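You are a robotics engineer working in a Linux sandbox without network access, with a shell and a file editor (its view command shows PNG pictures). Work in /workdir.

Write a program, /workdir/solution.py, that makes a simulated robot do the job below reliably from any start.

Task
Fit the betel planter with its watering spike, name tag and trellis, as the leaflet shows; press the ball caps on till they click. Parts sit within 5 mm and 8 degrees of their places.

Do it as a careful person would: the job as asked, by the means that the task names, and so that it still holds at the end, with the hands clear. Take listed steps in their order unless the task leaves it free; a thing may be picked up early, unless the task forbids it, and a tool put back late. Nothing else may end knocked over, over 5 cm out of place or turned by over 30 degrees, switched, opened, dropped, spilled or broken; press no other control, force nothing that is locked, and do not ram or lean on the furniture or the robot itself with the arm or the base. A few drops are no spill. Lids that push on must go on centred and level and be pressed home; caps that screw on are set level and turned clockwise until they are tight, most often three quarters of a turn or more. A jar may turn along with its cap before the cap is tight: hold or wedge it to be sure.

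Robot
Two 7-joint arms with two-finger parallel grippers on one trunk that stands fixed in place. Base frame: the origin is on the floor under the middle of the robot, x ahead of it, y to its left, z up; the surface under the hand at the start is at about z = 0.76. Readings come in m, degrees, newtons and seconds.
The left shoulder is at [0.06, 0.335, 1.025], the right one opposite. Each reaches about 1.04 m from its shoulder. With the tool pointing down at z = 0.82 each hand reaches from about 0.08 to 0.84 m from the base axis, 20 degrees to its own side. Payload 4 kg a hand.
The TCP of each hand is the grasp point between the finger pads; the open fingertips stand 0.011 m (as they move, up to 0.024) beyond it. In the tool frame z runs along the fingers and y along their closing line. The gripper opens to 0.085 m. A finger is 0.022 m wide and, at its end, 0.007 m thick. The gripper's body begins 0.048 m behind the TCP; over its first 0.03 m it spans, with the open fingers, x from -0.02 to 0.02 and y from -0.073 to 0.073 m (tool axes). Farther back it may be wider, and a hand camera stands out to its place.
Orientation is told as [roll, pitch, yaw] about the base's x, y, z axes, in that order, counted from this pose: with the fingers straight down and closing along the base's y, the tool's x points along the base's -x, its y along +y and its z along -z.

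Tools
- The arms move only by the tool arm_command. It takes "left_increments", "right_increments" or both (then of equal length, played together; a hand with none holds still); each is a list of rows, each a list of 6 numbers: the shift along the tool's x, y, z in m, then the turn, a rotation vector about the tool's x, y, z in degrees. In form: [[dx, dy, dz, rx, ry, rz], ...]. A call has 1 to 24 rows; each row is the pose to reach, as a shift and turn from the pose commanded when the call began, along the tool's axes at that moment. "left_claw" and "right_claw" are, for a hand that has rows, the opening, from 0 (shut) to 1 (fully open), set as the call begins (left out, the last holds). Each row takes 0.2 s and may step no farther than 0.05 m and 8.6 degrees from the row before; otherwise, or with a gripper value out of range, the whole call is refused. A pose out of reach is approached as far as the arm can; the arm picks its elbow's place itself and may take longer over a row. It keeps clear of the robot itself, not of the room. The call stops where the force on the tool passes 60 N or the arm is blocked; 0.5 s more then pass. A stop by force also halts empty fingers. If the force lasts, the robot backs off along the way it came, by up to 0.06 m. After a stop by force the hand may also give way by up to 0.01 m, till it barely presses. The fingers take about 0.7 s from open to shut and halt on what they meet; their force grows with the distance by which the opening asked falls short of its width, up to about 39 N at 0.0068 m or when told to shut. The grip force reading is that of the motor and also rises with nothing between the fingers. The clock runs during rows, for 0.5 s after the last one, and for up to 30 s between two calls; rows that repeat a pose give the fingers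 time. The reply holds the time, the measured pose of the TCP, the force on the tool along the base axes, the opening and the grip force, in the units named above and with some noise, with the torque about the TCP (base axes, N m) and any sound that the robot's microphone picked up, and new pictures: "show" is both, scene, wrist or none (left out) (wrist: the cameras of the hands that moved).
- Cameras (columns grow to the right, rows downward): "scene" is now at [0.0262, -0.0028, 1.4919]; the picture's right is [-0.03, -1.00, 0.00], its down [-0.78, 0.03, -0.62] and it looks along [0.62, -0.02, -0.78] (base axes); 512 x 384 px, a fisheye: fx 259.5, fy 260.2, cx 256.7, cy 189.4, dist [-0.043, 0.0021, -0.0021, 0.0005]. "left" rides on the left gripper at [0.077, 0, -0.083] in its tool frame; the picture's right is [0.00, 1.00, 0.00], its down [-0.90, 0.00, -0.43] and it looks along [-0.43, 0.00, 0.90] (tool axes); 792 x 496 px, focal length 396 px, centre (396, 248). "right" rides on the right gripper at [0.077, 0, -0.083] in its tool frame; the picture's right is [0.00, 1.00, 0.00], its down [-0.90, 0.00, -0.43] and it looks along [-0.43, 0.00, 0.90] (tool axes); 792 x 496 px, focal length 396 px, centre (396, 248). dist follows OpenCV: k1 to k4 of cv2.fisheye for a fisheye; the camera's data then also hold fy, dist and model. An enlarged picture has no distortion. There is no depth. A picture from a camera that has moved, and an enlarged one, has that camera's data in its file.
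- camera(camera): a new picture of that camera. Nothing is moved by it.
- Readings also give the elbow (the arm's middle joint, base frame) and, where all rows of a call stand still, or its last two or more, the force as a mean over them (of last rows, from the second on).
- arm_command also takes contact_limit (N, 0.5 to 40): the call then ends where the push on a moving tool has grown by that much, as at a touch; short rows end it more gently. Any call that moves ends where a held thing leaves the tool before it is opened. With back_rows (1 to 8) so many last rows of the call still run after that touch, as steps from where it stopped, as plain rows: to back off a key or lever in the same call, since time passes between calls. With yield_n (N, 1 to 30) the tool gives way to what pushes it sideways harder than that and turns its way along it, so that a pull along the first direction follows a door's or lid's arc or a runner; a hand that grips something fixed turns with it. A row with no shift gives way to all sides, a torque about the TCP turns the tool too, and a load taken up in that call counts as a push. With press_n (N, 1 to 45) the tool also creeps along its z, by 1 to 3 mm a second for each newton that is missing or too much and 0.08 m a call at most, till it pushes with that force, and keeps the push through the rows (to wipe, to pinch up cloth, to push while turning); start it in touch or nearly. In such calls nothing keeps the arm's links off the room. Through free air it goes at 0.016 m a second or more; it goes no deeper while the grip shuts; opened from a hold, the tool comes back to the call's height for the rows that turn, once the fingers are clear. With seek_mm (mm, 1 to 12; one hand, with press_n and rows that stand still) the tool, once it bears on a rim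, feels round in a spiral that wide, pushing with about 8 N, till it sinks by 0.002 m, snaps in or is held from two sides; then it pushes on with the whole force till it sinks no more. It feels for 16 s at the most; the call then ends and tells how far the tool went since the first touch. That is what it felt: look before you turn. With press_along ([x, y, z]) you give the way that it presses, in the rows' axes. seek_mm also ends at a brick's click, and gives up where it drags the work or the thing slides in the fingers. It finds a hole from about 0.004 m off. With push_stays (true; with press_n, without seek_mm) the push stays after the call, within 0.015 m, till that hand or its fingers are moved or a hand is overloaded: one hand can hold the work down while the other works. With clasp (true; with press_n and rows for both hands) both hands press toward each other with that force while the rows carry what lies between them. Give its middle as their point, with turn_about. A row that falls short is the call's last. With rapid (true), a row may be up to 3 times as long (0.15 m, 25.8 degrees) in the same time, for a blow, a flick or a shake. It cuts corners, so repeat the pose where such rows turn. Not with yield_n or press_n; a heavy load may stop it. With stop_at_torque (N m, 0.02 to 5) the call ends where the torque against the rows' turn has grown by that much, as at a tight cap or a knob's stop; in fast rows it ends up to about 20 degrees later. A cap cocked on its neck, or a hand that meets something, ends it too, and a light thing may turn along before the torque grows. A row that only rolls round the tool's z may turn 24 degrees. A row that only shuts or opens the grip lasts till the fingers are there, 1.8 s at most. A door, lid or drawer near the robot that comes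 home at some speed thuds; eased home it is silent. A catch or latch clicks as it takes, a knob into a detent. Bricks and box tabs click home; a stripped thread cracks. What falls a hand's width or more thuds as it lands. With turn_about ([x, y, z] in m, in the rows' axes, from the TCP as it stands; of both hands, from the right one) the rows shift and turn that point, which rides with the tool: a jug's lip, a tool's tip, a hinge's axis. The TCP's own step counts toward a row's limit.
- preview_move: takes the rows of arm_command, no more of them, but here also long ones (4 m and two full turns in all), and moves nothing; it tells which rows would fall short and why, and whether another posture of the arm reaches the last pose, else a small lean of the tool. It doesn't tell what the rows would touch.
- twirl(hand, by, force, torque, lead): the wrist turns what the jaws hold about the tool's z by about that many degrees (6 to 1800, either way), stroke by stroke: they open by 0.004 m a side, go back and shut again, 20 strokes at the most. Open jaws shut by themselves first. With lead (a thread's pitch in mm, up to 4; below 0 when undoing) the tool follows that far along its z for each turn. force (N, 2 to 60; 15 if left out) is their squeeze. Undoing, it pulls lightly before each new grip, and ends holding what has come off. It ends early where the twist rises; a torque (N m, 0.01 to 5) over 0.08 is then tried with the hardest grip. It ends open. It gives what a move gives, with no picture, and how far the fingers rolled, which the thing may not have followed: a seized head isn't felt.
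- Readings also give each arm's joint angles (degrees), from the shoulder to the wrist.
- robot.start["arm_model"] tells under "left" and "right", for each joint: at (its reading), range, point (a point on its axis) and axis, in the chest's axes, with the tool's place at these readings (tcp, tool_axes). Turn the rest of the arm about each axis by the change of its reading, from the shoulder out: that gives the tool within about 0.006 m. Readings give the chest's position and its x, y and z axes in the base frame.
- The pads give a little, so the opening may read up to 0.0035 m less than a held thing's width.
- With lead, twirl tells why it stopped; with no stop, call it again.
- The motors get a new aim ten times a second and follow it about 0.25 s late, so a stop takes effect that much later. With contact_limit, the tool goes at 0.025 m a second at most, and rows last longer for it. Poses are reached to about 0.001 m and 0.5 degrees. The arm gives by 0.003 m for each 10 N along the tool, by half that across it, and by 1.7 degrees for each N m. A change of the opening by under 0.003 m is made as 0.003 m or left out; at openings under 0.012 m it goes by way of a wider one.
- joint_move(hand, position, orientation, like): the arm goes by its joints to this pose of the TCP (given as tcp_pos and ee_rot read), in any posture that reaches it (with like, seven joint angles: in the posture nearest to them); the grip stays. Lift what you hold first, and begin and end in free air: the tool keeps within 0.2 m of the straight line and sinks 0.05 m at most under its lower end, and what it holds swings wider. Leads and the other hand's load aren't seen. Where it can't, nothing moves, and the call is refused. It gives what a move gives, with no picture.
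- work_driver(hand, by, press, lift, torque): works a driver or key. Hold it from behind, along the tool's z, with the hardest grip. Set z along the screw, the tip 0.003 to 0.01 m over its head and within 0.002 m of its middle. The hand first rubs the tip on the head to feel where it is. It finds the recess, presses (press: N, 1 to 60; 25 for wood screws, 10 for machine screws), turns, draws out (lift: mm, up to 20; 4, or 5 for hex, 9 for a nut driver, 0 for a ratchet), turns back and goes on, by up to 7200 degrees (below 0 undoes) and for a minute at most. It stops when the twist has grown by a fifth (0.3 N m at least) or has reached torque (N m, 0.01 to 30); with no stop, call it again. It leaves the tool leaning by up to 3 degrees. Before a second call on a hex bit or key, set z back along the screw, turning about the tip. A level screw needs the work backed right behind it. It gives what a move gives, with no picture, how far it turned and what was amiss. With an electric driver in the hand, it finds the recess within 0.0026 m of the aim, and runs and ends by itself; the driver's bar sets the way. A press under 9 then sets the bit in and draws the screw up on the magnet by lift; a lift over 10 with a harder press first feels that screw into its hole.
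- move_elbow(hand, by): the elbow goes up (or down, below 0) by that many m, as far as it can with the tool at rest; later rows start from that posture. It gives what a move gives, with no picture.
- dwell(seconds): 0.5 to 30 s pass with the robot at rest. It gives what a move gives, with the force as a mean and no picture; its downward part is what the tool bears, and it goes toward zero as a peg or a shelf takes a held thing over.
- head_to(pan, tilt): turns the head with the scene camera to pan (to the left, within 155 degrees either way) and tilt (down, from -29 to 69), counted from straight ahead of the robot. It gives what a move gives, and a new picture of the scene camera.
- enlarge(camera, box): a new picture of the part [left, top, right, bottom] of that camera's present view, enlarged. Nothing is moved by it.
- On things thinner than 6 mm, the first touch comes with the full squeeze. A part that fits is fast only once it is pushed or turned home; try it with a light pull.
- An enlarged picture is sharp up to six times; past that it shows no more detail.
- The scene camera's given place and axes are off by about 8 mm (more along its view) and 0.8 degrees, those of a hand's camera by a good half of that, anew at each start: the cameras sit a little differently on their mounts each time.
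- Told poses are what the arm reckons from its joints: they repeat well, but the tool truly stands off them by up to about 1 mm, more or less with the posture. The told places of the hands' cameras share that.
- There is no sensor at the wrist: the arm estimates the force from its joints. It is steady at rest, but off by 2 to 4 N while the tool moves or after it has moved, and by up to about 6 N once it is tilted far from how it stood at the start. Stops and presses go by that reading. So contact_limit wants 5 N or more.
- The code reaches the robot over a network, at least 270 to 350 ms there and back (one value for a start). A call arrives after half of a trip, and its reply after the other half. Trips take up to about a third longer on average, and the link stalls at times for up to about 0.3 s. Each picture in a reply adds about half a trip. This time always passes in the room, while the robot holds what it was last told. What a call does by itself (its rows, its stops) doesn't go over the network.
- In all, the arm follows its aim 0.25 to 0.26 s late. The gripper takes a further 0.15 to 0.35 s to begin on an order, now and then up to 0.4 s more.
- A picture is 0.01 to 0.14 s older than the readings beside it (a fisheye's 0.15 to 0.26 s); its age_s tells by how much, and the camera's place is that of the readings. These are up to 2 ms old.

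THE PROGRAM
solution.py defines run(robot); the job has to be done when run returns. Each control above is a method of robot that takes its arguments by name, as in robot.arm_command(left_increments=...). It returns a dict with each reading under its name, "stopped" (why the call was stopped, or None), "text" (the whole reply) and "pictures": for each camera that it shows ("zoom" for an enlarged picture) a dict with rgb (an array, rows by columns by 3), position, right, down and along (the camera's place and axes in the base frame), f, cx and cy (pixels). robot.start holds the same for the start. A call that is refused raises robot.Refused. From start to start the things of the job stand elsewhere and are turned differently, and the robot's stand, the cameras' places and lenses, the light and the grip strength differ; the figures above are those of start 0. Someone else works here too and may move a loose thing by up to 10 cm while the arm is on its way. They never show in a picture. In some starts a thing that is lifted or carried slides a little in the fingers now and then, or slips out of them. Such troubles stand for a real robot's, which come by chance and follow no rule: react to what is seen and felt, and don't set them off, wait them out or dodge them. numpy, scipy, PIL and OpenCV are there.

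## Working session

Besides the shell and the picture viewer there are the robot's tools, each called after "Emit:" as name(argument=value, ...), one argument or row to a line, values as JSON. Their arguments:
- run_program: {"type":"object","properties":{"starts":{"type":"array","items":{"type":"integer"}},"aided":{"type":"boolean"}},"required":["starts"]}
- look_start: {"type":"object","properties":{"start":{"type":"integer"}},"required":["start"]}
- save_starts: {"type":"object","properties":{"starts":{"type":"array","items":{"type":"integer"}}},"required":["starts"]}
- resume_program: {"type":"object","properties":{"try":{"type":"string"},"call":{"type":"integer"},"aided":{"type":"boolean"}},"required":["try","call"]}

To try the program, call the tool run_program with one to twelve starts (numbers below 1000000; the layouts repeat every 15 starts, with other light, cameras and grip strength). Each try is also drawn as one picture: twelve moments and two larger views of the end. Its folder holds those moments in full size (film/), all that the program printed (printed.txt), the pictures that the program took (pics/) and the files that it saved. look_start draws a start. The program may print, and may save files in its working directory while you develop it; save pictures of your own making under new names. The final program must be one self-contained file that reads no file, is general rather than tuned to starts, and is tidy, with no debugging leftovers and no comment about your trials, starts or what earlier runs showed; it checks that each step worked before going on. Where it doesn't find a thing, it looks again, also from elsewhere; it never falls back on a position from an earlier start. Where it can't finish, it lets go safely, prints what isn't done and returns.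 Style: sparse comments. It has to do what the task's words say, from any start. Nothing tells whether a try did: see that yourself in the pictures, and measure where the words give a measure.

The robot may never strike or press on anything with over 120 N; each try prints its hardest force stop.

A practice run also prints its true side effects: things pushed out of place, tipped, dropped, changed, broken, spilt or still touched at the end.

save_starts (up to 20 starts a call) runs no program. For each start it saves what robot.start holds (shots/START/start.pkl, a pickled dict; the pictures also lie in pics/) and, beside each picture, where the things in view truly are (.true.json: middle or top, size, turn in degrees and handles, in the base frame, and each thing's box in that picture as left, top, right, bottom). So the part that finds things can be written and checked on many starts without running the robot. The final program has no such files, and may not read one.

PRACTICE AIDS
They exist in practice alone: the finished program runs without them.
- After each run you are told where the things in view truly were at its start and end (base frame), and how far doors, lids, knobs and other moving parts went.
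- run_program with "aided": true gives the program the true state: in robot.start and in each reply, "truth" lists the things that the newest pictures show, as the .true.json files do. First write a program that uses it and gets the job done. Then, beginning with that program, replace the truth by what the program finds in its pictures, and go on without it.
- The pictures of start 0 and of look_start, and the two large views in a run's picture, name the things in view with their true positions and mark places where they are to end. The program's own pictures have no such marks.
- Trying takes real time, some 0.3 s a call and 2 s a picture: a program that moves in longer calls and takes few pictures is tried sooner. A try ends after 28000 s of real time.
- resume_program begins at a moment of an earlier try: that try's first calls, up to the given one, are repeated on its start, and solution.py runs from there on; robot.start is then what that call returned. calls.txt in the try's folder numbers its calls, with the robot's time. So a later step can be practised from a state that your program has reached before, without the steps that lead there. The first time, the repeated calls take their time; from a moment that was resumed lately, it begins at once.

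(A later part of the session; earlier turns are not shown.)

```bash
cd /workdir && cat src/d_arm.py src/z_dev.py; cat dev/sum.sh dev/shots.py dev/tr.py
```

```text
# ---------------------------------------------------------------- the arms

FULLY_OPEN = 0.085


def ways(poses, backs, ups):
    """For each pose: itself drawn back along the tool by each of backs, then raised by each of ups."""
    return np.stack([poses @ offset(z=-b / MM) for b in backs] + [shifted(poses, UP * u) for u in ups], 1)


class Hold:
    """A part between the pads: grip is its pose in the hand as last seen, anchor as it was known best."""

    def __init__(self, kind, grip, width):
        self.kind, self.grip, self.anchor, self.width = kind, grip, grip, width

    def part(self, hand):
        return Thing(self.kind, hand @ self.grip)


class Chain:
    """One arm's joints, evaluated for many postures at once."""

    SEEDS = np.radians([[0, 30, -30, 85, 10, 65, roll] for roll in (-110, 0, 110)]
                       + [[0, 50, -30, 90, 30, -50, roll] for roll in (-90, 90)]
                       + [[0, 60, -70, 90, *wrist, roll] for wrist in ((100, 60), (-80, -60)) for roll in (-90, 90)])

    def __init__(self, start, name):
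        model, chest = start['arm_model'][name], frame(start['chest position'], np.array(start['chest axes']).T)
        self.side = 1 if name == 'left' else -1
        self.at, (self.low, self.high) = np.radians(model['at']), np.radians(model['range']).T
        self.point, self.axis = apply(chest, model['point']), unit(np.array(model['axis']) @ chest[:3, :3].T)
        self.tool = chest @ frame(model['tcp'], Rotation.from_matrix(np.array(model['tool_axes']).T).as_matrix())
        self.wrist = apply(inv(self.tool), self.point[5])
        self.span = norm(self.point[3] - self.point[1]) + norm(self.point[5] - self.point[3])
        self.skew = cross(np.eye(3)[None], self.axis[:, None])

    def forward(self, q):
        """The tool's poses, and each joint's point and axis."""
        R, t, points, axes = np.tile(np.eye(3), (len(q), 1, 1)), np.zeros((len(q), 3)), [], []
        for a, point, axis, K in zip((q - self.at).T[..., None, None], self.point, self.axis, self.skew):
            points.append(R @ point + t)
            axes.append(R @ axis)
            R = R @ (np.eye(3) + np.sin(a) * K + (1 - np.cos(a)) * (K @ K))
            t = points[-1] - R @ point
        T = np.tile(np.eye(4), (len(q), 1, 1))
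        T[:, :3, :3], T[:, :3, 3] = R, t
        return T @ self.tool, np.stack(points, 1), np.stack(axes, 1)

    def solve(self, goals, q, steps, comfort=0.0):
        """Postures for the goals from q on, and their degrees to spare (below zero if out of reach).

        With comfort, the spare joint is used to keep off the joints' ends and the elbow up.
        """
        for i in range(steps + 1):
            T, P, A = self.forward(q)
            e = np.c_[goals[:, :3, 3] - T[:, :3, 3], 0.3 * rotvec(goals[:, :3, :3] @ T[:, :3, :3].swapaxes(1, 2))]
            spare = np.minimum(q - self.low, self.high - q)
            if i == steps:
                spare[:, 3] = np.minimum(spare[:, 3], q[:, 3] - 0.3)
                return q, np.where(norm(e) < MM, spare.min(1) / DEG, -90)
            J = np.concatenate([cross(A, T[:, None, :3, 3] - P), 0.3 * A], 2).swapaxes(1, 2)
            weighted = np.clip(spare / 0.15, 0.03, 1)[..., None] * J.swapaxes(1, 2)
            inverse = weighted @ np.linalg.inv(J @ weighted + 3e-4 * np.eye(6))
            dq = inverse @ (e / np.maximum(norm(e) / 0.15, 1)[:, None])[..., None]
            if comfort and i < steps - 4:
                wish = np.exp((self.low - q) / 0.3) - np.exp((q - self.high) / 0.3)
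                wish[:, :3] += cross(A[:, :3], P[:, 3:4] - P[:, :3]) @ [0, 0.3 * self.side, 0.6]
                dq += comfort * (np.eye(7) - inverse @ J) @ wish[..., None]
            q = np.clip(q + dq[..., 0].clip(-0.5, 0.5), self.low, self.high)

    def within_reach(self, goals):
        return norm(goals[..., :3, :3] @ self.wrist + goals[..., :3, 3] - self.point[1]) < self.span

    def easiest(self, goals):
        n = len(self.SEEDS)
        q, spare = self.solve(np.repeat(goals, n, 0), np.tile(self.SEEDS, (len(goals), 1)), 26, 0.4)
        strain = np.abs(q - self.SEEDS[1]) @ [2, 2, 2, 0, 5, 2, 1] - np.minimum(spare, 22)
        return q.reshape(-1, n, 7)[np.arange(len(goals)), strain.reshape(-1, n).argmin(1)]


class Arm:
    def __init__(self, robot, name, world):
        self.robot, self.name, self.world, self.reply = robot, name, world, robot.start
        self.chain, self.aim = Chain(robot.start, name), self.pose
        self.camera = Camera(robot.start['pictures'][name], self.pose)
        self.hold, self.sounds = None, ''

    @property
    def pose(self):
        R = Rotation.from_euler('xyz', self.reply[self.name + '_ee_rot'], degrees=True).as_matrix()
        return frame(self.reply[self.name + '_tcp_pos'], R @ FINGERS_DOWN)

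    @property
    def q(self):
        return np.radians(self.reply[self.name + '_joint angles'])

    @property
    def gap(self):
        return float(np.clip(self.reply[self.name + '_finger_gap'], 0, FULLY_OPEN))

    def view_from(self, hand, picture=None):
        view = View(self.camera, hand, self.gap, picture)
        if self.hold:
            view.held = [self.hold.part(hand)]
        return view

    def call(self, control, **arguments):
        reply = getattr(self.robot, control)(**arguments)
        self.sounds += ''.join(line for line in reply['text'].splitlines() if 'heard' in line)
        return reply

    def command(self, rows, **options):
        self.reply = self.call('arm_command', **{self.name + '_increments': rows}, **options)

    def look(self):
        picture = self.call('camera', camera=self.name)['pictures'][self.name]
        return self.view_from(told_pose(picture) @ inv(self.camera.on_hand), picture)

    def jaws(self, gap):
        self.command([[0] * 6], **{self.name + '_claw': float(min(gap / FULLY_OPEN, 1))})

    def press_down(self, force):
        self.command([[0] * 6] * 7, press_n=force, press_along=(-self.pose[2, :3]).tolist())
        self.aim = self.pose

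    def line(self, *goals, step=0.03, **options):
        """Straight moves through the goals; returns why they were stopped, if they were."""
        poses = []
        for a, b in zip((self.aim, *goals), goals):
            n = 1 + int(max(norm(b[:3, 3] - a[:3, 3]) / step, angle(a, b) / 5))
            turned = rotvec(a[:3, :3].T @ b[:3, :3])
            poses += [frame(a[:3, 3] + s * (b - a)[:3, 3], a[:3, :3] @ turn(s * turned)) for s in np.arange(1, n + 1) / n]
        for i in range(0, len(poses), 24):
            moves = inv(self.aim) @ np.array(poses[i:i + 24])
            self.command(np.c_[moves[:, :3, 3], rotvec(moves[:, :3, :3]) / DEG].tolist(), **options)
            self.aim = poses[i:i + 24][-1]
            stopped = self.reply['stopped'] or ('out of reach' in self.reply['text'] and 'out of reach')
            if stopped:
                log('stopped', stopped[:60], (self.pose - self.aim)[:3, 3] / MM, self.reply[self.name + '_force'])  #dev
                self.aim = self.pose
                return stopped
        return None

    def move(self, *goals, **options):
        stopped = self.line(*goals, **options)
        if stopped:
            raise Failed(f'the {self.name} arm was stopped: {stopped}')

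    @property
    def balls(self):
        load = [self.hold.part(np.eye(4)).surface] if self.hold else []
        return np.vstack([hand_balls(self.gap), *(np.c_[P, np.full(len(P), MM)] for P in load)])

    def forearm_room(self, q):
        joints = self.chain.forward(q)[1]
        P = joints[:, 3:4] + (joints[:, 5:6] - joints[:, 3:4]) * np.linspace(0, 1, 6)[:, None]
        return clearance(P, 0.06, self.world.things, self.world.table).min(1)

    def postures(self, ways, room):
        """Cost and joint angles for working along each way: a row of nearby poses with that much room."""
        cost, q = np.full(len(ways), np.inf), np.zeros((len(ways), 7))
        free, n = np.flatnonzero((room > 0.8 * MM) & self.chain.within_reach(ways).all(1)), ways.shape[1]
        if len(free):
            q[free] = self.chain.easiest(ways[free, 0])
            along, spare = self.chain.solve(ways[free].reshape(-1, 4, 4), np.repeat(q[free], n, 0), 10, 0.2)
            spare = np.where(self.forearm_room(along) > 0.01, spare, -90).reshape(-1, n).min(1)
            cost[free] = np.where(spare > 3, (np.maximum(30 - spare, 0) / 18) ** 2
                                  + (np.maximum(10 - room[free] / MM, 0) / 7) ** 2, np.inf)
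        return cost, q

    def posture(self, goal, near):
        return self.chain.solve(goal[None], near[None], 12, 0.2)[0][0]

    def travel(self, goal, q):
        """Goes by the joints to the pose goal in posture q, by a way that touches nothing."""
        for margin, stride in ((0.025, 75), (0.014, 35), (0.006, 15)):
            corners = self.route(q, margin)
            if corners is None:
                continue
            way = [q for a, b in zip(corners, corners[1:])
                   for q in np.linspace(a, b, 2 + int(np.abs(b - a).max() / (stride * DEG)))[1:]]
            log('travel', self.name, round(margin / MM), len(corners) - 1, len(way), ((q - self.q) / DEG).round(), (q / DEG).round())  #dev
            try:
                for posture in way[:-1]:
                    self.hop(self.chain.forward(posture[None])[0][0], posture)
                return self.hop(goal, q)
            except self.robot.Refused:
                log('REFUSED', __import__('sys').exc_info()[1])  #dev
                continue
        raise NoWay(f'the {self.name} arm has no free way')

    def hop(self, goal, q):
        orientation = Rotation.from_matrix(goal[:3, :3] @ FINGERS_DOWN).as_euler('xyz', degrees=True)
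        self.reply = self.call('joint_move', hand=self.name, position=goal[:3, 3].tolist(),
                               orientation=orientation.tolist(), like=(q / DEG).tolist())
        self.aim = self.pose if self.reply['stopped'] else goal
        if np.abs(self.q - q).max() > 12 * DEG: log('POSTURE OFF', ((self.q - q) / DEG).round())  #dev
        if self.reply['stopped']:
            raise Failed(f'the {self.name} arm was stopped: {self.reply["stopped"]}')

    def route(self, goal, margin):
        """The postures at the corners of the shortest way to the posture goal that keeps this margin, if any."""
        ends, balls = np.array([self.q, goal]), self.balls

        def room(q):
            T = self.chain.forward(q)[0]
            return np.minimum(self.world.room(T, balls), self.forearm_room(q)), T[:, :3, 3]

        def free(a, b):
            free_room, places = room(np.linspace(a, b, 3 + int(np.abs(b - a).max() / (1.5 * DEG))))
            needed = np.minimum(end_room - 2 * MM + 0.2 * norm(places[:, None] - end_places), margin).min(1)
            over_table = not self.hold or places[:, 0].min() > min(end_places[:, 0].min(), 0.5) - 0.08
            return over_table and (free_room > needed).all()

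        end_room, end_places = room(ends)
        if free(*ends):
            return ends
        lifts = [(x, 0, z) for z in (0, 0.05, 0.1, 0.17, 0.25, 0.33) for x in (0, -0.09, -0.2)]
        mids = np.repeat(np.vstack([np.linspace(*ends, 4), self.chain.SEEDS[:3]]), len(lifts), 0)
        goals = shifted(self.chain.forward(mids)[0], np.tile(lifts, (7, 1)))
        backed = ways(self.chain.forward(ends)[0], (0.05, 0.1, 0.16), ()).reshape(-1, 4, 4)
        vias, spare = self.chain.solve(np.vstack([goals, backed]), np.vstack([mids, np.repeat(ends, 3, 0)]), 12, 0.2)
        via_room, places = room(vias)
        nodes = np.vstack([ends, vias[(spare > 0) & (via_room > 0.01) & (places[:, 0] > 0.25)]])
        length = np.abs(nodes[:, None] - nodes).max(2) + 0.2 * norm(nodes[:, None] - nodes) + 0.2
        is_free = functools.cache(lambda a, b: free(nodes[a], nodes[b]))
        while True:
            total, after = dijkstra(length, indices=1, return_predecessors=True)
            if np.isinf(total[0]) or is_free.cache_info().currsize > 400:
                return None
            path = [0]
            while path[-1] != 1:
                path.append(after[path[-1]])
            blocked = next((leg for leg in zip(path, path[1:]) if not is_free(*sorted(leg))), None)
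            if blocked is None:
                return nodes[path]
            length[blocked] = length[blocked[::-1]] = np.inf

    def visit(self, goals, penalty=0.0):
        """Travels to the best of the poses that it can get to; False if there is none."""
        goals = np.array(goals)
        cost, q = self.postures(goals[:, None], self.world.room(goals, self.balls) - 0.012)
        cost += penalty + 0.2 * np.abs(q - self.q).max(1)
        for i in np.argsort(cost)[:3]:
            if np.isfinite(cost[i]):
                with contextlib.suppress(NoWay):
                    self.travel(goals[i], q[i])
                    return True
        return False




import time as _time, pickle as _pickle, os as _os
np.set_printoptions(precision=2, suppress=True, linewidth=200)
_LOG = {'t': 0, 'n': 0, 'f': None, 'pic': {}, 'shots': 0, 'start': _time.time()}


def log(*a):
    if _LOG['f'] is None:
        _LOG['f'] = open('log.txt', 'w')
    a = [round(float(x), 2) if isinstance(x, (float, np.floating)) else x for x in a]
    print(f"[{_LOG['n']:3d} {_LOG['t']:5.0f}s]", *a, file=_LOG['f'], flush=True)


def shot(view, things, others, name):
    _LOG['shots'] += 1
    c = view.camera
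    with open('shots.pkl', 'ab') as f:
        _pickle.dump(dict(name=name, call=_LOG['n'], pic=view.serial, hand=view.hand, on_hand=c.on_hand, mount=c.mount, white=c.white,
                          f=view.f, middle=view.middle, fingers=view.fingers, things=[(t.kind, t.pose) for t in things],
                          held=[(t.kind, t.pose) for t in view.held if t not in things],
                          others=[(t.kind, t.pose) for t in others if t not in things]), f)


_look = Arm.look


def _logged_look(self):
    view = _look(self)
    n = _LOG['pic'][self.name] = _LOG['pic'].get(self.name, 0) + 1
    view.serial = (self.name, n)
    shot(view, [], self.world.solids, 'look')
    return view


Arm.look = _logged_look


class Logged:
    def __init__(self, robot):
        self.robot, self.start, self.Refused, self.time, self.truth = robot, robot.start, robot.Refused, 0, {}

    def __getattr__(self, name):
        def call(**kw):
            _LOG['n'] += 1
            r = getattr(self.robot, name)(**kw)
            self.time = _LOG['t'] = r.get('time', _LOG['t'])
            for line in r.get('text', '').split('\n'):
                if 'heard' in line:
                    log('  ', line)
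            if r.get('truth'):
                with open('truth.pkl', 'ab') as f:
                    _pickle.dump((_LOG['n'], r['truth']), f)
            return r
        return call
#!/bin/bash
# compact log: sum.sh RUN [regex]
grep -E "${2:-PLAN|INSERT|SEATED|FAILED|SLID|DROPPED|REFUSED|POSTURE|heard|PRESS|press|LAY|gone}" $1/log.txt | sed -E 's/ +/ /g; s/\[ /[/g; s/np.float64//g' | cut -c1-${3:-130}
import sys,os; sys.path.insert(0,'/workdir/dev')
exec(open('/workdir/dev/load.py').read())
def load_shots(run):
    S=[]
    with open(run+'/shots.pkl','rb') as f:
        while True:
            try: S.append(pickle.load(f))
            except EOFError: break
    return S
def load_truth(run):
    S=[]
    with open(run+'/truth.pkl','rb') as f:
        while True:
            try: S.append(pickle.load(f))
            except EOFError: break
    return S
def view_of(run,s):
    hand,n=s['pic']; fs=[f for f in sorted(glob.glob(f'{run}/pics/*_{hand}.png'),key=lambda f:int(os.path.basename(f).split('_')[0])) if not os.path.basename(f).startswith('000_')]
    rgb=np.array(Image.open(fs[n-1]).convert('RGB'))
    c=Camera.__new__(Camera); c.on_hand,c.mount,c.white=s['on_hand'],s['mount'],s['white']
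    c.lens=dict(rgb=rgb,f=s['f'],cx=s['middle'][0]+.5,cy=s['middle'][1]+.5)
    v=View(c,s['hand'],0.02); v.fingers=s['fingers']; v.held=[Thing(*t) for t in s['held']]
    return v,[Thing(*t) for t in s['things']],[Thing(*t) for t in s['others']]
if __name__=='__main__':
    run,a,b=sys.argv[1],int(sys.argv[2]),int(sys.argv[3]); names=sys.argv[4].split(',') if len(sys.argv)>4 else None
    rad=float(sys.argv[5]) if len(sys.argv)>5 else None
    ims=[]
    for s in load_shots(run):
        if a<=s['call']<=b and (s['name'] in names if names and names!=['all'] else s['name']!='look'):
            v,things,others=view_of(run,s)
            if s['name']=='look': im=draw(v,others,others,0.66)
            else: im=draw(v,things,things+others,box=(things[0].centre,rad or min(things[0].shape.radius*1.3+0.012,0.12),396))
            cv2.putText(im,f"{s['call']} {s['name']}",(4,14),0,0.5,(255,255,255),1); ims.append(im)
    pack(ims,'/tmp/s.png')
exec(open('/workdir/dev/shots.py').read().split("if __name__")[0])
run,a,b=sys.argv[1],int(sys.argv[2]),int(sys.argv[3]); pat=sys.argv[4] if len(sys.argv)>4 else ''
import re
for n,tr in load_truth(run):
    if a<=n<=b:
        print(n,'; '.join(f"{t['name']} {np.round(np.array(t['centre'])*1000,1)} y{t['yaw']:.0f} t{t['tilt']:.1f}" for t in tr if re.search(pat,t['name'])))
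```

```bash
cd /workdir && sed -n 300,345p src/e_job.py; for s in 2 3 5 13; do echo == $s; dev/sum.sh runs/019_start$s | tail -32; done
```

```text
        high, aside = seat.misfit(part.pose)
        log('SEATED', seat.kind, support, high / MM, aside / MM)  #dev
        for view in views: shot(view, [part], world.solids, 'seated')  #dev
        if support > 0.4 and abs(high) < 4 * MM and aside < 4 * MM:
            seat.part.pose = seat.pose
            world.mounted.append(seat.part)
            return True
        if support > 0.5 and len(views) > 1:
            world.loose.append(part)
        seat.clicked = False
        return False

    def clear_up(self, seat):
        """Looks again where something was not as expected, and everywhere if the part is still missing."""
        world, doubt = self.world, self.doubt
        world.keep_out['seat'] = Thing(seat.kind, seat.pose)
        try:
            if doubt is not None and norm((doubt - seat.part.centre)[:2]) < 0.15 and not self.arm.hold:
                self.check(seat, self.look_at(world.keep_out['seat'].centre, 0.3))
            if doubt is not None and seat.part not in world.mounted:
                views = self.look_at(np.r_[doubt[:2], world.table + 0.03], 0.38)
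                world.take_stock(views, self.arm.hold and seat.kind)
            self.doubt = None
            for arm in sorted(self.arms, key=lambda arm: arm is not self.arm):
                if self.missing(seat):
                    world.take_stock(self.tour(arm))
        finally:
            del world.keep_out['seat']
        if self.missing(seat):
            raise Failed(f'no loose {seat.kind} is to be seen')

    def missing(self, seat):
        world = self.world
        return not (self.arm.hold or seat.part in world.mounted or any(part.kind == seat.kind for part in world.loose))

    # ------------------------------------------------------------ taking

    def placings(self, arm, target, grip, width, part=None):
        """Cost and posture for putting a part into each pose of the target, for each height of letting go."""
        seated, ups = target.poses @ inv(grip), target.depth + np.array([0.005, 0.02])
        way = np.vstack([np.concatenate([ways(shifted(seated, UP * shy), (0, 0.02, 0.05), ((target.depth - shy) / 2,)),
                                         ways(seated, (), ups)], 1) for shy in target.shy])
        near, room = arm.chain.within_reach(way).all(1), np.zeros(len(way))
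        room[near] = self.world.room(way[near], hand_balls(width, width + OPEN_TO_LEAVE), part).min(1)
        cost, q = arm.postures(way, room)
        return cost + np.repeat(target.shy, len(seated)) / 0.02, q
== 2
[305 518s] SEATED cap 0.87 -3.99 1.78
[305 518s] PRESS left 2.24 30 -20
[308 523s] SEATED cap 0.0 0.0 0.0
[308 523s] FAILED the cap is not on its pin
[315 536s] SEATED cap 0.87 -3.34 1.6
[315 536s] PRESS left 2.24 30 -20
[318 541s] SEATED cap 0.0 0.0 0.0
[318 541s] FAILED the cap is not on its pin
[325 553s] SEATED cap 0.87 -3.65 1.73
[325 553s] PRESS left 2.24 30 -20
[328 558s] SEATED cap 0.22 0.19 0.67
[328 558s] FAILED the cap is not on its pin
[335 571s] SEATED cap 0.88 -3.64 1.61
[335 571s] PRESS left 2.24 30 -20
[338 576s] SEATED cap 0.29 0.01 0.42
[338 576s] FAILED the cap is not on its pin
[345 588s] SEATED cap 0.86 -2.81 1.4
[345 588s] PRESS left 2.24 30 -20
[348 594s] SEATED cap 0.18 8.93 0.38
[348 594s] FAILED the cap is not on its pin
[355 606s] SEATED cap 0.87 -3.14 1.53
[355 606s] PRESS left 2.24 30 -20
[358 611s] SEATED cap 0.27 0.19 0.71
[358 611s] FAILED the cap is not on its pin
[365 624s] SEATED cap 0.86 -2.7 1.4
[365 624s] PRESS left 2.24 30 -20
[368 629s] SEATED cap 0.35 0.12 0.56
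[368 629s] FAILED the cap is not on its pin
[375 642s] SEATED cap 0.89 -3.53 1.64
[375 642s] PRESS left 2.24 30 -20
[378 647s] SEATED cap 0.0 0.0 0.0
[378 647s] FAILED the cap is not on its pin
== 3
[321 627s] SEATED cap 0.82 1.33 0.46
[321 627s] PRESS left 3.59 45 -20
[324 633s] SEATED cap 0.0 0.0 0.0
[324 633s] FAILED the cap is not on its pin
[331 648s] SEATED cap 0.82 0.99 0.64
[331 648s] PRESS left 3.59 45 -20
[334 655s] SEATED cap 0.0 0.0 0.0
[334 655s] FAILED the cap is not on its pin
[341 669s] SEATED cap 0.82 1.38 0.69
[341 669s] PRESS left 3.59 45 -20
[344 675s] SEATED cap 0.0 0.0 0.0
[344 675s] FAILED the cap is not on its pin
[351 690s] SEATED cap 0.83 0.91 0.71
[351 690s] PRESS left 3.59 45 -20
[354 696s] SEATED cap 0.0 0.0 0.0
[354 696s] FAILED the cap is not on its pin
[361 711s] SEATED cap 0.84 1.99 0.1
[361 711s] PRESS left 3.59 45 -20
[364 717s] SEATED cap 0.0 0.0 0.0
[364 717s] FAILED the cap is not on its pin
[371 731s] SEATED cap 0.85 1.46 0.3
[371 731s] PRESS left 3.59 45 -20
[374 738s] SEATED cap 0.0 0.0 0.0
[374 738s] FAILED the cap is not on its pin
[381 752s] SEATED cap 0.83 1.02 0.36
[381 752s] PRESS left 3.6 45 -20
[384 758s] SEATED cap 0.0 0.0 0.0
[384 758s] FAILED the cap is not on its pin
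[391 773s] SEATED cap 0.83 1.35 0.4
[391 773s] PRESS left 3.59 45 -20
[394 779s] SEATED cap 0.0 0.0 0.0
[394 779s] FAILED the cap is not on its pin
== 5
[317 576s] SEATED cap 0.88 1.61 0.92
[317 576s] PRESS left 2.44 30 -20
[320 582s] SEATED cap 0.0 0.0 0.71
[320 582s] FAILED the cap is not on its pin
[327 594s] SEATED cap 0.88 1.8 0.75
[327 594s] PRESS left 2.44 30 -20
[330 600s] SEATED cap 0.0 0.0 0.0
[330 600s] FAILED the cap is not on its pin
[337 612s] SEATED cap 0.86 1.75 0.89
[337 612s] PRESS left 2.44 30 -20
[340 618s] SEATED cap 0.0 0.0 0.0
[340 618s] FAILED the cap is not on its pin
[347 631s] SEATED cap 0.86 1.18 0.85
[347 631s] PRESS left 2.44 30 -20
[350 636s] SEATED cap 0.0 0.0 0.0
[350 636s] FAILED the cap is not on its pin
[357 649s] SEATED cap 0.87 2.02 0.91
[357 649s] PRESS left 2.44 30 -20
[360 655s] SEATED cap 0.18 -0.13 2.34
[360 655s] FAILED the cap is not on its pin
[367 668s] SEATED cap 0.86 1.94 0.67
[367 668s] PRESS left 2.44 30 -20
[370 674s] SEATED cap 0.0 0.0 0.0
[370 674s] FAILED the cap is not on its pin
[377 687s] SEATED cap 0.87 1.34 0.98
[377 687s] PRESS left 2.44 30 -20
[380 693s] SEATED cap 0.0 0.0 0.0
[380 693s] FAILED the cap is not on its pin
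[387 705s] SEATED cap 0.88 1.74 0.85
[387 705s] PRESS left 2.44 30 -20
[390 711s] SEATED cap 0.0 0.0 0.0
[390 711s] FAILED the cap is not on its pin
== 13
[318 547s] press 40 [1.74 -1.14 -1.43] [-0.75 -3.6 -0.07] [0.0, -0.2, 2.1]
[319 550s] press 45 [5.64 -1.94 -1.43] [-1.77 -7.11 -0.22] [-0.3, 0.6, 2.6]
[322 553s] SEATED cap 0.43 -0.02 2.94
[322 553s] FAILED the cap did not click
[329 566s] SEATED cap 0.88 0.8 2.45
[329 566s] PRESS left 2.14 30 0
[332 571s] SEATED cap 0.43 -0.06 3.16
[334 575s] press 10 [0.74 0.06 -1.63] [-0.26 -0.8 0.15] [-0.2, -0.5, 9.0]
[335 578s] press 16 [0.24 -0.24 -1.83] [-0.34 -1.2 0.2 ] [0.3, -0.9, 15.6]
[336 580s] press 22 [0.64 -0.84 -2.03] [-0.51 -1.7 0.09] [-0.1, -0.2, 21.9]
[337 582s] press 28 [0.94 -0.94 -2.13] [-0.68 -2.2 0.09] [0.0, -0.2, 27.7]
[338 584s] press 34 [2.34 -1.14 -1.23] [-0.92 -3.01 0.13] [0.4, 0.5, 2.1]
[339 587s] press 40 [5.44 -2.84 -1.33] [-1.78 -6.42 -0.11] [-0.5, 0.4, 2.4]
[340 590s] press 45 [10.44 -4.14 -1.83] [-2.87 -10.04 -0.23] [0.7, 0.6, 2.6]
[343 594s] SEATED cap 0.45 0.09 2.99
[343 594s] FAILED the cap did not click
[350 607s] SEATED cap 0.87 0.37 2.53
[350 607s] PRESS left 2.14 30 0
[353 612s] SEATED cap 0.33 8.9 3.18
[353 612s] FAILED the cap is not on its pin
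[360 625s] SEATED cap 0.88 0.24 2.46
[360 625s] PRESS left 2.14 30 0
[363 630s] SEATED cap 0.38 0.05 2.91
[363 630s] FAILED the cap is not on its pin
[370 643s] SEATED cap 0.9 1.57 2.63
[370 643s] PRESS left 2.14 30 0
[373 648s] SEATED cap 0.38 9.02 2.89
[373 648s] FAILED the cap is not on its pin
[380 661s] SEATED cap 0.89 0.17 2.27
[380 661s] PRESS left 2.14 30 0
[383 665s] SEATED cap 0.36 8.9 3.21
[383 665s] FAILED the cap is not on its pin
```

```bash
cd /workdir && sed -n '/^\[28[0-9]/,/^\[322/p' runs/019_start13/log.txt | sed -E 's/ +/ /g; s/\[ /[/g; s/np.float64//g' | cut -c1-170; python dev/tr.py runs/019_start13 280 330 'cap'
```

```text
[280 478s] travel left 25 1 1 [41. 10. 34. -18. 14. 21. -37.] [36. 24. 3. 54. 29. 75. -49.]
[282 482s] SEATED cap 0.88 3.41 1.84
[282 482s] PRESS left 2.14 30 0
[283 484s] travel left 25 1 1 [-13. 9. 1. -4. -20. -7. 27.] [23. 33. 4. 50. 9. 68. -22.]
[285 486s] SEATED cap 0.35 -0.02 2.52
[285 486s] FAILED the cap is not on its pin
[286 489s] travel left 25 1 1 [-44. -6. -45. 6. -13. 0. 55.] [-22. 27. -43. 56. -3. 69. 33.]
[288 492s] travel left 25 1 1 [16. -13. 11. 17. 18. -15. -45.] [-5. 14. -31. 72. 15. 54. -11.]
[290 496s] travel left 25 1 1 [41. 9. 34. -18. 14. 21. -38.] [36. 24. 3. 54. 29. 75. -49.]
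[292 500s] SEATED cap 0.88 2.67 1.79
[292 500s] PRESS left 2.14 30 0
[293 502s] travel left 25 1 1 [-12. 10. 2. -4. -21. -6. 28.] [23. 33. 4. 50. 9. 68. -22.]
[295 504s] SEATED cap 0.41 -0.02 2.55
[297 509s] press 10 [1.04 -0.94 -0.53] [-0.26 -0.7 -0.05] [1.8, -0.4, 8.8]
[298 511s] heard: snap
[298 511s] press 16 [0.74 -0.84 -1.73] [-0.43 -1.3 -0.05] [0.8, -1.0, 14.9]
[301 514s] SEATED cap 0.36 8.78 2.94
[301 514s] FAILED the cap did not click
[302 516s] travel left 25 1 1 [-45. -7. -47. 4. -11. 2. 55.] [-22. 27. -43. 56. -3. 69. 33.]
[304 520s] travel left 25 1 1 [17. -13. 11. 17. 18. -15. -45.] [-5. 14. -31. 72. 15. 54. -11.]
[306 524s] travel left 25 1 1 [40. 9. 33. -17. 14. 20. -38.] [36. 24. 3. 54. 29. 75. -49.]
[308 527s] SEATED cap 0.88 1.35 2.21
[308 527s] PRESS left 2.14 30 0
[309 529s] travel left 25 1 1 [-12. 9. 2. -4. -20. -7. 27.] [23. 33. 4. 50. 9. 68. -22.]
[311 532s] SEATED cap 0.46 0.0 2.52
[313 536s] press 10 [0.64 -0.44 -1.53] [-0.43 -0.8 0.15] [0.9, 0.4, 9.9]
[314 538s] press 16 [0.44 -1.14 -1.83] [-0.6 -1.4 0.14] [0.0, 0.8, 16.3]
[315 540s] press 22 [0.84 -0.94 -2.03] [-0.76 -1.9 0.04] [0.2, 0.6, 22.6]
[316 542s] press 28 [0.84 -1.14 -2.23] [-0.51 -2.5 -0.01] [0.6, -0.5, 28.5]
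[317 545s] press 34 [1.14 -1.04 -2.43] [-0.67 -3. -0.12] [-0.8, 0.8, 33.8]
[318 547s] press 40 [1.74 -1.14 -1.43] [-0.75 -3.6 -0.07] [0.0, -0.2, 2.1]
[319 550s] press 45 [5.64 -1.94 -1.43] [-1.77 -7.11 -0.22] [-0.3, 0.6, 2.6]
[322 553s] SEATED cap 0.43 -0.02 2.94
280 ball cap [492. 526. 775.] y-176 t142.0; ball cap [ 725.  132. 1063.] y-175 t0.0
281 ball cap [492. 526. 775.] y-176 t142.0; ball cap [ 725.  132. 1063.] y-175 t0.0
282 ball cap [492. 526. 775.] y-176 t142.0; ball cap [ 725.  132. 1063.] y-175 t0.0
283 ball cap [492. 526. 775.] y-176 t142.0; ball cap [ 725.  132. 1063.] y-175 t0.0
284 ball cap [492. 526. 775.] y-176 t142.0; ball cap [ 725.  132. 1063.] y-175 t0.0
285 ball cap [492. 526. 775.] y-176 t142.0; ball cap [ 725.  132. 1063.] y-175 t0.0
286 ball cap [492. 526. 775.] y-176 t142.0; ball cap [ 725.  132. 1063.] y-175 t0.0
287 ball cap [492. 526. 775.] y-176 t142.0; ball cap [ 725.  132. 1063.] y-175 t0.0
288 ball cap [492. 526. 775.] y-176 t142.0; ball cap [ 725.  132. 1063.] y-175 t0.0
289 ball cap [492. 526. 775.] y-176 t142.0; ball cap [ 725.  132. 1063.] y-175 t0.0
290 ball cap [492. 526. 775.] y-176 t142.0; ball cap [ 725.  132. 1063.] y-175 t0.0
291 ball cap [492. 526. 775.] y-176 t142.0; ball cap [ 725.  132. 1063.] y-175 t0.0
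292 ball cap [492. 526. 775.] y-176 t142.0; ball cap [ 725.  132. 1063.] y-175 t0.0
293 ball cap [492. 526. 775.] y-176 t142.0; ball cap [ 725.  132. 1063.] y-175 t0.0
294 ball cap [492. 526. 775.] y-176 t142.0; ball cap [ 725.  132. 1063.] y-175 t0.0
295 ball cap [492. 526. 775.] y-176 t142.0; ball cap [ 725.  132. 1063.] y-175 t0.0
296 ball cap [492. 526. 775.] y-176 t142.0; ball cap [ 725.  132. 1063.] y-175 t0.0
297 ball cap [492. 526. 775.] y-176 t142.0; ball cap [ 726.  132. 1063.] y-175 t0.0
298 ball cap [492. 526. 775.] y-176 t142.0; ball cap [ 726.  132. 1062.] y-175 t1.0
299 ball cap [492. 526. 775.] y-176 t142.0; ball cap [ 725.  133. 1062.] y-175 t0.0
300 ball cap [492. 526. 775.] y-176 t142.0; ball cap [ 725.  133. 1062.] y-175 t0.0
301 ball cap [492. 526. 775.] y-176 t142.0; ball cap [ 725.  133. 1062.] y-175 t0.0
302 ball cap [492. 526. 775.] y-176 t142.0; ball cap [ 725.  133. 1062.] y-175 t0.0
303 ball cap [492. 526. 775.] y-176 t142.0; ball cap [ 725.  133. 1062.] y-175 t0.0
304 ball cap [492. 526. 775.] y-176 t142.0; ball cap [ 725.  133. 1062.] y-175 t0.0
305 ball cap [492. 526. 775.] y-176 t142.0; ball cap [ 725.  133. 1062.] y-175 t0.0
306 ball cap [492. 526. 775.] y-176 t142.0; ball cap [ 725.  133. 1062.] y-175 t0.0
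307 ball cap [492. 526. 775.] y-176 t142.0; ball cap [ 725.  133. 1062.] y-175 t0.0
308 ball cap [492. 526. 775.] y-176 t142.0; ball cap [ 725.  133. 1062.] y-175 t0.0
309 ball cap [492. 526. 775.] y-176 t142.0; ball cap [ 725.  133. 1062.] y-175 t0.0
310 ball cap [492. 526. 775.] y-176 t142.0; ball cap [ 725.  133. 1062.] y-175 t0.0
311 ball cap [492. 526. 775.] y-176 t142.0; ball cap [ 725.  133. 1062.] y-175 t0.0
312 ball cap [492. 526. 775.] y-176 t142.0; ball cap [ 725.  133. 1062.] y-175 t0.0
313 ball cap [492. 526. 775.] y-176 t142.0; ball cap [ 726.  132. 1062.] y-175 t0.0
314 ball cap [492. 526. 775.] y-176 t142.0; ball cap [ 726.  132. 1062.] y-175 t0.0
315 ball cap [492. 526. 775.] y-176 t142.0; ball cap [ 727.  132. 1062.] y-175 t0.0
316 ball cap [492. 526. 775.] y-176 t142.0; ball cap [ 727.  132. 1061.] y-175 t1.0
317 ball cap [492. 526. 775.] y-176 t142.0; ball cap [ 728.  132. 1061.] y-175 t1.0
318 ball cap [492. 526. 775.] y-176 t142.0; ball cap [ 728.  132. 1062.] y-175 t1.0
319 ball cap [492. 526. 775.] y-176 t142.0; ball cap [ 734.  131. 1062.] y-175 t3.0
320 ball cap [492. 526. 775.] y-176 t142.0; ball cap [ 725.  133. 1062.] y-175 t0.0
321 ball cap [492. 526. 775.] y-176 t142.0; ball cap [ 725.  133. 1062.] y-175 t0.0
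322 ball cap [492. 526. 775.] y-176 t142.0; ball cap [ 725.  133. 1062.] y-175 t0.0
323 ball cap [492. 526. 775.] y-176 t142.0; ball cap [ 725.  133. 1062.] y-175 t0.0
324 ball cap [492. 526. 775.] y-176 t142.0; ball cap [ 725.  133. 1062.] y-175 t0.0
325 ball cap [492. 526. 775.] y-176 t142.0; ball cap [ 725.  133. 1062.] y-175 t0.0
326 ball cap [492. 526. 775.] y-176 t142.0; ball cap [ 725.  133. 1062.] y-175 t0.0
327 ball cap [492. 526. 775.] y-176 t142.0; ball cap [ 725.  133. 1062.] y-175 t0.0
328 ball cap [492. 526. 775.] y-176 t142.0; ball cap [ 725.  133. 1062.] y-175 t0.0
329 ball cap [492. 526. 775.] y-176 t142.0; ball cap [ 725.  133. 1062.] y-175 t0.0
330 ball cap [492. 526. 775.] y-176 t142.0; ball cap [ 725.  133. 1062.] y-175 t0.0
```

```bash
cd /workdir && python dev/shots.py runs/019_start2 300 310 seated 0.04; ls runs/019_start2 runs/019_start2/film | head -40
```

```text
runs/019_start2:
calls.txt
film
film.png
log.txt
pics
printed.txt
shots.pkl
solution.py
truth.pkl

runs/019_start2/film:
00_0s.png
01_30s.png
02_60s.png
03_109s.png
04_139s.png
05_175s.png
06_222s.png
07_278s.png
08_345s.png
09_428s.png
10_533s.png
11_652s.png
```

View /tmp/s.png

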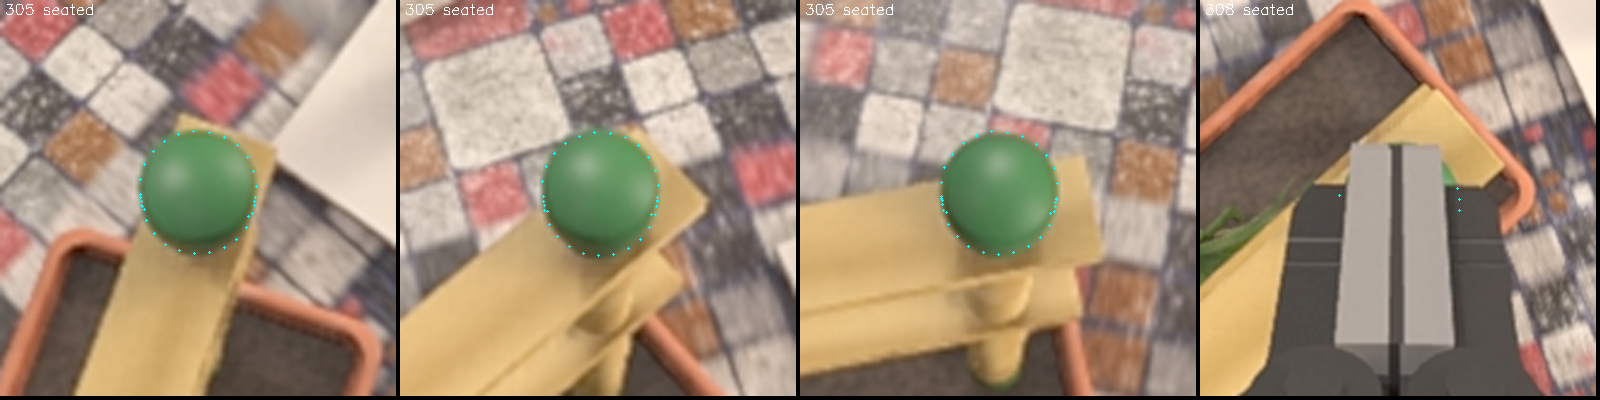

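```bash
cd /workdir && sed -n '312,321p' runs/019_start13/calls.txt | cut -c1-400; cat runs/019_start13/printed.txt | cut -c1-600 | head -30
```

```text
312 533.7 s arm_command
313 535.9 s arm_command
314 538.0 s arm_command
315 540.2 s arm_command
316 542.4 s arm_command
317 544.6 s arm_command
318 547.2 s arm_command
319 549.9 s arm_command
320 551.7 s arm_command
321 553.3 s arm_command
Not finished: the cap is not on its pin. Not fitted: cap, cap.
```

```bash
cd /workdir && for s in 2 3 5 13; do echo == $s; dev/sum.sh runs/019_start$s 'PLAN|INSERT|SEATED|FAILED|SLID|DROPPED|REFUSED|POSTURE|heard|LAY|gone' | awk '{n=substr($1,2)+0; if (n<305) print}' | cut -c1-120 | head -60; done
```

```text
== 2
[29 70s] PLAN spike 6.39 right tilt 90.0 at [-17. 0. 51.] tool [0.38 -0.08 -0.92]
[49 129s] INSERT spike high 13.86 aside 1.06 [0.28 -0.79 13.62]
[52 133s] SEATED spike 0.87 0.41 0.95
[52 133s] PLAN tag 6.22 right tilt 20.0 at [-0. -3. 77.] tool [0.34 0.04 -0.94]
[54 137s] REFUSED it found no way there; nothing moved
[77 175s] INSERT tag high -1.8 aside 0.83 [0.29 -1.53 -1.71]
[80 179s] SEATED tag 0.77 -2.05 0.25
[80 179s] PLAN long cane 0.89 left tilt 20.0 at [-4. 0. 111.] tool [0.31 0.15 -0.94]
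[102 216s] INSERT long cane high 0.25 aside 0.62 [-0.02 -0.45 -0.02]
[105 219s] SEATED long cane 0.81 3.05 0.78
[105 219s] PLAN long cane 0.59 left tilt 10.0 at [-2. 0. 111.] tool [0.17 0.05 -0.98]
[125 249s] INSERT long cane high 0.36 aside 0.56 [-0.13 -0.59 0.11]
[128 252s] SEATED long cane 0.84 1.26 0.49
[128 252s] PLAN rung 3.78 left tilt 30.0 at [-5. 0. 22.] tool [0.04 -0.5 -0.87]
[153 292s] INSERT rung high -0.63 aside 0.71 [0. -0.1 -0.99]
[156 296s] SEATED rung 0.89 0.52 0.79
[156 296s] PLAN short cane 1.67 left tilt 20.0 at [-4. 0. 72.] tool [0.32 -0.11 -0.94]
[176 324s] INSERT short cane high -0.14 aside 1.32 [0.02 -0.33 -0.27]
[179 328s] SEATED short cane 0.79 -1.16 1.48
[179 328s] PLAN short cane 0.64 left tilt 10.0 at [-2. 0. 72.] tool [0.13 0.11 -0.98]
[199 356s] INSERT short cane high -0.16 aside 0.17 [0.03 -0.64 -0.2 ]
[202 359s] SEATED short cane 0.82 -0.06 1.02
[202 359s] PLAN rung 3.43 left tilt 30.0 at [-5. 0. 22.] tool [0.04 -0.5 -0.87]
[227 397s] INSERT rung high 0.13 aside 2.66 [-0.17 1.11 -0.04]
[230 401s] SEATED rung 0.89 1.04 1.29
[230 401s] PLAN cap 3.59 left tilt -40.0 at [16. -0. 31.] tool [0.59 -0.58 -0.56]
[252 435s] INSERT cap high 1.56 aside 0.27 [0.19 -0.01 1.37]
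[255 439s] SEATED cap 0.65 1.82 0.17
[259 449s] SEATED cap 0.0 0.15 1.8
[259 449s] FAILED the cap is not on its pin
[266 461s] SEATED cap 0.87 -4.99 1.67
[273 473s] gone? planter 0.53
[273 473s] PLAN cap 1.69 left tilt 30.0 at [-8. 0. 35.] tool [0.5 -0.07 -0.86]
[292 498s] INSERT cap high 1.94 aside 1.24 [-0.15 0.57 1.91]
[295 502s] SEATED cap 0.84 1.22 0.39
[298 506s] SEATED cap 0.25 9.07 0.55
[298 506s] FAILED the cap is not on its pin
== 3
[30 76s] PLAN spike 1.3 right tilt 30.0 at [-6. 0. 66.] tool [-0.03 0.5 -0.87]
[49 126s] INSERT spike high -0.27 aside 1.52 [-0.11 -0. 0.05]
[52 129s] SEATED spike 0.92 1.52 0.64
[52 129s] PLAN tag 7.24 right tilt 40.0 at [-0. -6. 76.] tool [0.64 -0. -0.77]
[73 169s] INSERT tag high -1.25 aside 1.02 [0.29 0.24 -1.04]
[76 173s] SEATED tag 0.87 -1.38 0.9
[76 173s] PLAN long cane 2.15 left tilt -40.0 at [8. -0. 109.] tool [0.52 0.38 -0.77]
[98 214s] INSERT long cane high -0.42 aside 0.49 [0.55 -0.29 -0.3 ]
[101 218s] SEATED long cane 0.85 -0.65 0.14
[101 218s] PLAN long cane 1.19 left tilt 10.0 at [-2. 0. 111.] tool [0.13 -0.12 -0.98]
[122 252s] INSERT long cane high -0.64 aside 0.66 [-0.13 -0.13 -0.21]
[125 256s] SEATED long cane 0.83 -0.28 0.71
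[125 256s] PLAN rung 4.19 right tilt 40.0 at [-8. 0. 21.] tool [0. 0.64 -0.77]
[153 312s] INSERT rung high -0.43 aside 0.99 [0.28 -0.27 -0.41]
[156 317s] SEATED rung 0.89 0.36 0.88
[156 317s] PLAN short cane 2.47 left tilt -50.0 at [10. -0. 68.] tool [0.34 -0.69 -0.64]
[178 361s] SLID 0.6 [-5.7 0.43 5. ] [-0.06 -3.74 -0.04]
[178 361s] INSERT short cane high 1.11 aside 7.55 [3.36 -1.06 0.21]
[180 364s] SLID 0.62 [6.06 0.46 -5.76] [-0.19 6.02 0.24]
[188 374s] INSERT short cane high 0.43 aside 0.39 [0.42 0.23 0.52]
[191 378s] SEATED short cane 0.74 0.22 0.64
[191 378s] PLAN short cane 1.17 left tilt 20.0 at [-4. 0. 72.] tool [0.21 0.27 -0.94]
[210 409s] INSERT short cane high 0.01 aside 3.35 [-0.05 0.14 0.01]
[213 413s] SEATED short cane 0.7 0.8 1.15
[213 413s] PLAN rung 3.92 right tilt 50.0 at [-11. 0. 20.] tool [0. 0.77 -0.64]
[242 472s] INSERT rung high -0.2 aside 1.57 [0.08 0.62 -0.24]
[245 476s] SEATED rung 0.9 1.14 0.94
[245 476s] PLAN cap 4.47 left tilt 60.0 at [-18. 0. 25.] tool [0.55 0.2 -0.81]
[263 517s] SLID 0.74 [-1.68 0.38 12.48] [0.09 13.92 0.06]
[269 525s] INSERT cap high 2.48 aside 1.1 [0.15 0.32 2.77]
[270 527s] heard: thud
[272 529s] SEATED cap 0.06 1.92 3.07
[272 529s] FAILED the cap does not sit in its place
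[279 541s] SEATED cap 0.08 0.18 3.38
[286 557s] PLAN cap 5.03 left tilt 80.0 at [-19. 0. 24.] tool [-0.18 0.21 -0.96]
== 5
[3 10s] POSTURE OFF [12. -0. 13. 0. -0. -0. 0.]
[32 82s] PLAN spike 1.69 right tilt 40.0 at [-7. 0. 65.] tool [-0.05 0.64 -0.77]
[52 131s] INSERT spike high 0.03 aside 0.97 [-0.14 0.32 -0.39]
[55 135s] SEATED spike 0.91 0.88 0.43
[55 135s] PLAN tag 6.2 right tilt 30.0 at [-32. 0. 87.] tool [-0.03 0.5 -0.87]
[75 175s] INSERT tag high 39.78 aside 1.54 [0.41 0.6 39.93]
[86 189s] INSERT tag high 40.1 aside 1.8 [0.04 0.71 39.59]
[97 203s] INSERT tag high 40.01 aside 1.61 [0.24 -0.18 39.62]
[108 218s] INSERT tag high 25.93 aside 0.39 [-0.01 -0.09 26.01]
[111 222s] SEATED tag 0.87 0.57 0.64
[111 222s] PLAN long cane 0.98 left tilt 20.0 at [-4. 0. 111.] tool [0.27 0.2 -0.94]
[132 256s] INSERT long cane high 0.29 aside 0.67 [0.29 -0.09 0.35]
[135 260s] SEATED long cane 0.76 -1.04 1.48
[135 260s] PLAN long cane 0.61 left tilt 10.0 at [-2. 0. 111.] tool [0.14 0.1 -0.98]
[157 295s] INSERT long cane high -1.16 aside 0.2 [-0.07 -0.36 -1.08]
[160 298s] SEATED long cane 0.81 -0.44 0.32
[160 298s] PLAN rung 2.78 right tilt 30.0 at [-5. 0. 22.] tool [-0.03 0.5 -0.87]
[187 349s] SLID 0.84 [-2.09 -0.24 2.8 ] [0.01 -1.07 -0.15]
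[187 349s] INSERT rung high 0.66 aside 0.92 [0.72 0.26 0.39]
[190 353s] SEATED rung 0.87 -0.24 1.13
[190 353s] PLAN short cane 1.87 left tilt -30.0 at [6. -0. 71.] tool [0.33 0.38 -0.87]
[213 395s] INSERT short cane high -0.27 aside 0.24 [0.06 0.09 -0.06]
[216 398s] SEATED short cane 0.74 -0.31 0.99
[216 398s] PLAN short cane 1.14 left tilt 10.0 at [-2. 0. 72.] tool [0.11 -0.14 -0.98]
[236 430s] INSERT short cane high -0.24 aside 0.81 [-0.2 -0.08 -0.2 ]
[239 433s] SEATED short cane 0.8 0.21 0.8
[239 433s] PLAN rung 3.02 right tilt 40.0 at [-8. 0. 21.] tool [-0.03 0.64 -0.77]
[267 485s] INSERT rung high -0.25 aside 0.69 [0.22 -0.11 -0.1 ]
[270 489s] SEATED rung 0.89 1.05 1.12
[270 489s] PLAN cap 4.55 left tilt 70.0 at [-19. 0. 22.] tool [0.1 0.43 -0.9 ]
[291 530s] SLID 0.67 [-2.63 1.17 1.22] [-0.84 -4.6 -2.86]
[293 533s] INSERT cap high 2.0 aside 0.58 [0.05 0.36 1.64]
[296 537s] SEATED cap 0.8 2.51 0.71
[300 546s] SEATED cap 0.37 -0.29 2.73
[300 546s] FAILED the cap is not on its pin
== 13
[2 9s] POSTURE OFF [13. -0. 13. 1. -0. -0. 0.]
[31 78s] PLAN spike 0.87 right tilt 20.0 at [-4. 0. 66.] tool [0.04 0.34 -0.94]
[51 125s] INSERT spike high -0.2 aside 0.02 [-0.03 -0.03 -0.61]
[54 128s] SEATED spike 0.82 -0.42 0.55
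[54 128s] PLAN tag 6.61 right tilt 30.0 at [-0. -5. 77.] tool [0.5 0.02 -0.87]
[66 157s] SLID 0.86 [-15.25 -0.33 -10. ] [-0.19 -13.04 0.1 ]
[73 168s] SLID 0.79 [14.76 -0.21 9.78] [0.25 13.09 -0.14]
[75 171s] INSERT tag high 39.47 aside 0.55 [-0.14 0.59 38.74]
[85 182s] INSERT tag high -0.59 aside 0.72 [-0.21 -0.32 -1.17]
[88 186s] SEATED tag 0.79 0.45 0.36
[88 186s] PLAN long cane 1.02 left tilt 10.0 at [-2. 0. 111.] tool [0.16 0.06 -0.98]
[108 216s] INSERT long cane high -0.61 aside 0.48 [-0.07 -0.45 -0.95]
[111 220s] SEATED long cane 0.85 0.52 0.64
[111 220s] PLAN long cane 0.55 left tilt 10.0 at [-2. 0. 111.] tool [0.13 0.12 -0.98]
[131 251s] INSERT long cane high -0.62 aside 0.07 [0.5 -0.27 -1. ]
[134 254s] SEATED long cane 0.87 0.1 0.15
[134 254s] PLAN rung 3.44 left tilt 20.0 at [-2. 0. 23.] tool [0.01 -0.34 -0.94]
[159 294s] INSERT rung high -0.74 aside 0.75 [-0.39 -0.17 -0.83]
[162 298s] SEATED rung 0.86 -0.21 0.67
[162 298s] PLAN short cane 1.03 left tilt 20.0 at [-4. 0. 72.] tool [0.32 -0.12 -0.94]
[182 327s] SLID 0.77 [1.74 1.44 -0.39] [-1.49 0.97 -0.52]
[182 327s] INSERT short cane high 0.65 aside 2.63 [0.7 -0.72 0.57]
[185 331s] SEATED short cane 0.8 0.82 0.59
[185 331s] PLAN short cane 0.79 left tilt 0.0 at [0. 0. 72.] tool [-0. -0. -1.]
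[205 360s] INSERT short cane high -0.67 aside 0.28 [-0.11 0.47 -0.82]
[208 363s] SEATED short cane 0.82 -0.08 0.75
[208 363s] PLAN rung 2.87 left tilt 10.0 at [-3. 0. 20.] tool [0.01 -0.17 -0.98]
[233 400s] INSERT rung high -0.25 aside 0.84 [0.25 -0.32 -0.34]
[236 403s] SEATED rung 0.9 -0.08 0.84
[236 403s] PLAN cap 3.62 left tilt -40.0 at [16. -0. 31.] tool [0.24 -0.79 -0.56]
[257 439s] INSERT cap high 1.93 aside 0.32 [0.2 -0.57 1.8 ]
[260 442s] SEATED cap 0.8 2.33 0.65
[265 453s] SEATED cap 0.0 0.0 0.0
[265 453s] FAILED the cap is not on its pin
[272 464s] SEATED cap 0.88 3.19 1.8
[275 469s] SEATED cap 0.38 8.82 2.92
[275 469s] FAILED the cap is not on its pin
[282 482s] SEATED cap 0.88 3.41 1.84
[285 486s] SEATED cap 0.35 -0.02 2.52
[285 486s] FAILED the cap is not on its pin
[292 500s] SEATED cap 0.88 2.67 1.79
[295 504s] SEATED cap 0.41 -0.02 2.55
[298 511s] heard: snap
[301 514s] SEATED cap 0.36 8.78 2.94
[301 514s] FAILED the cap did not click
```

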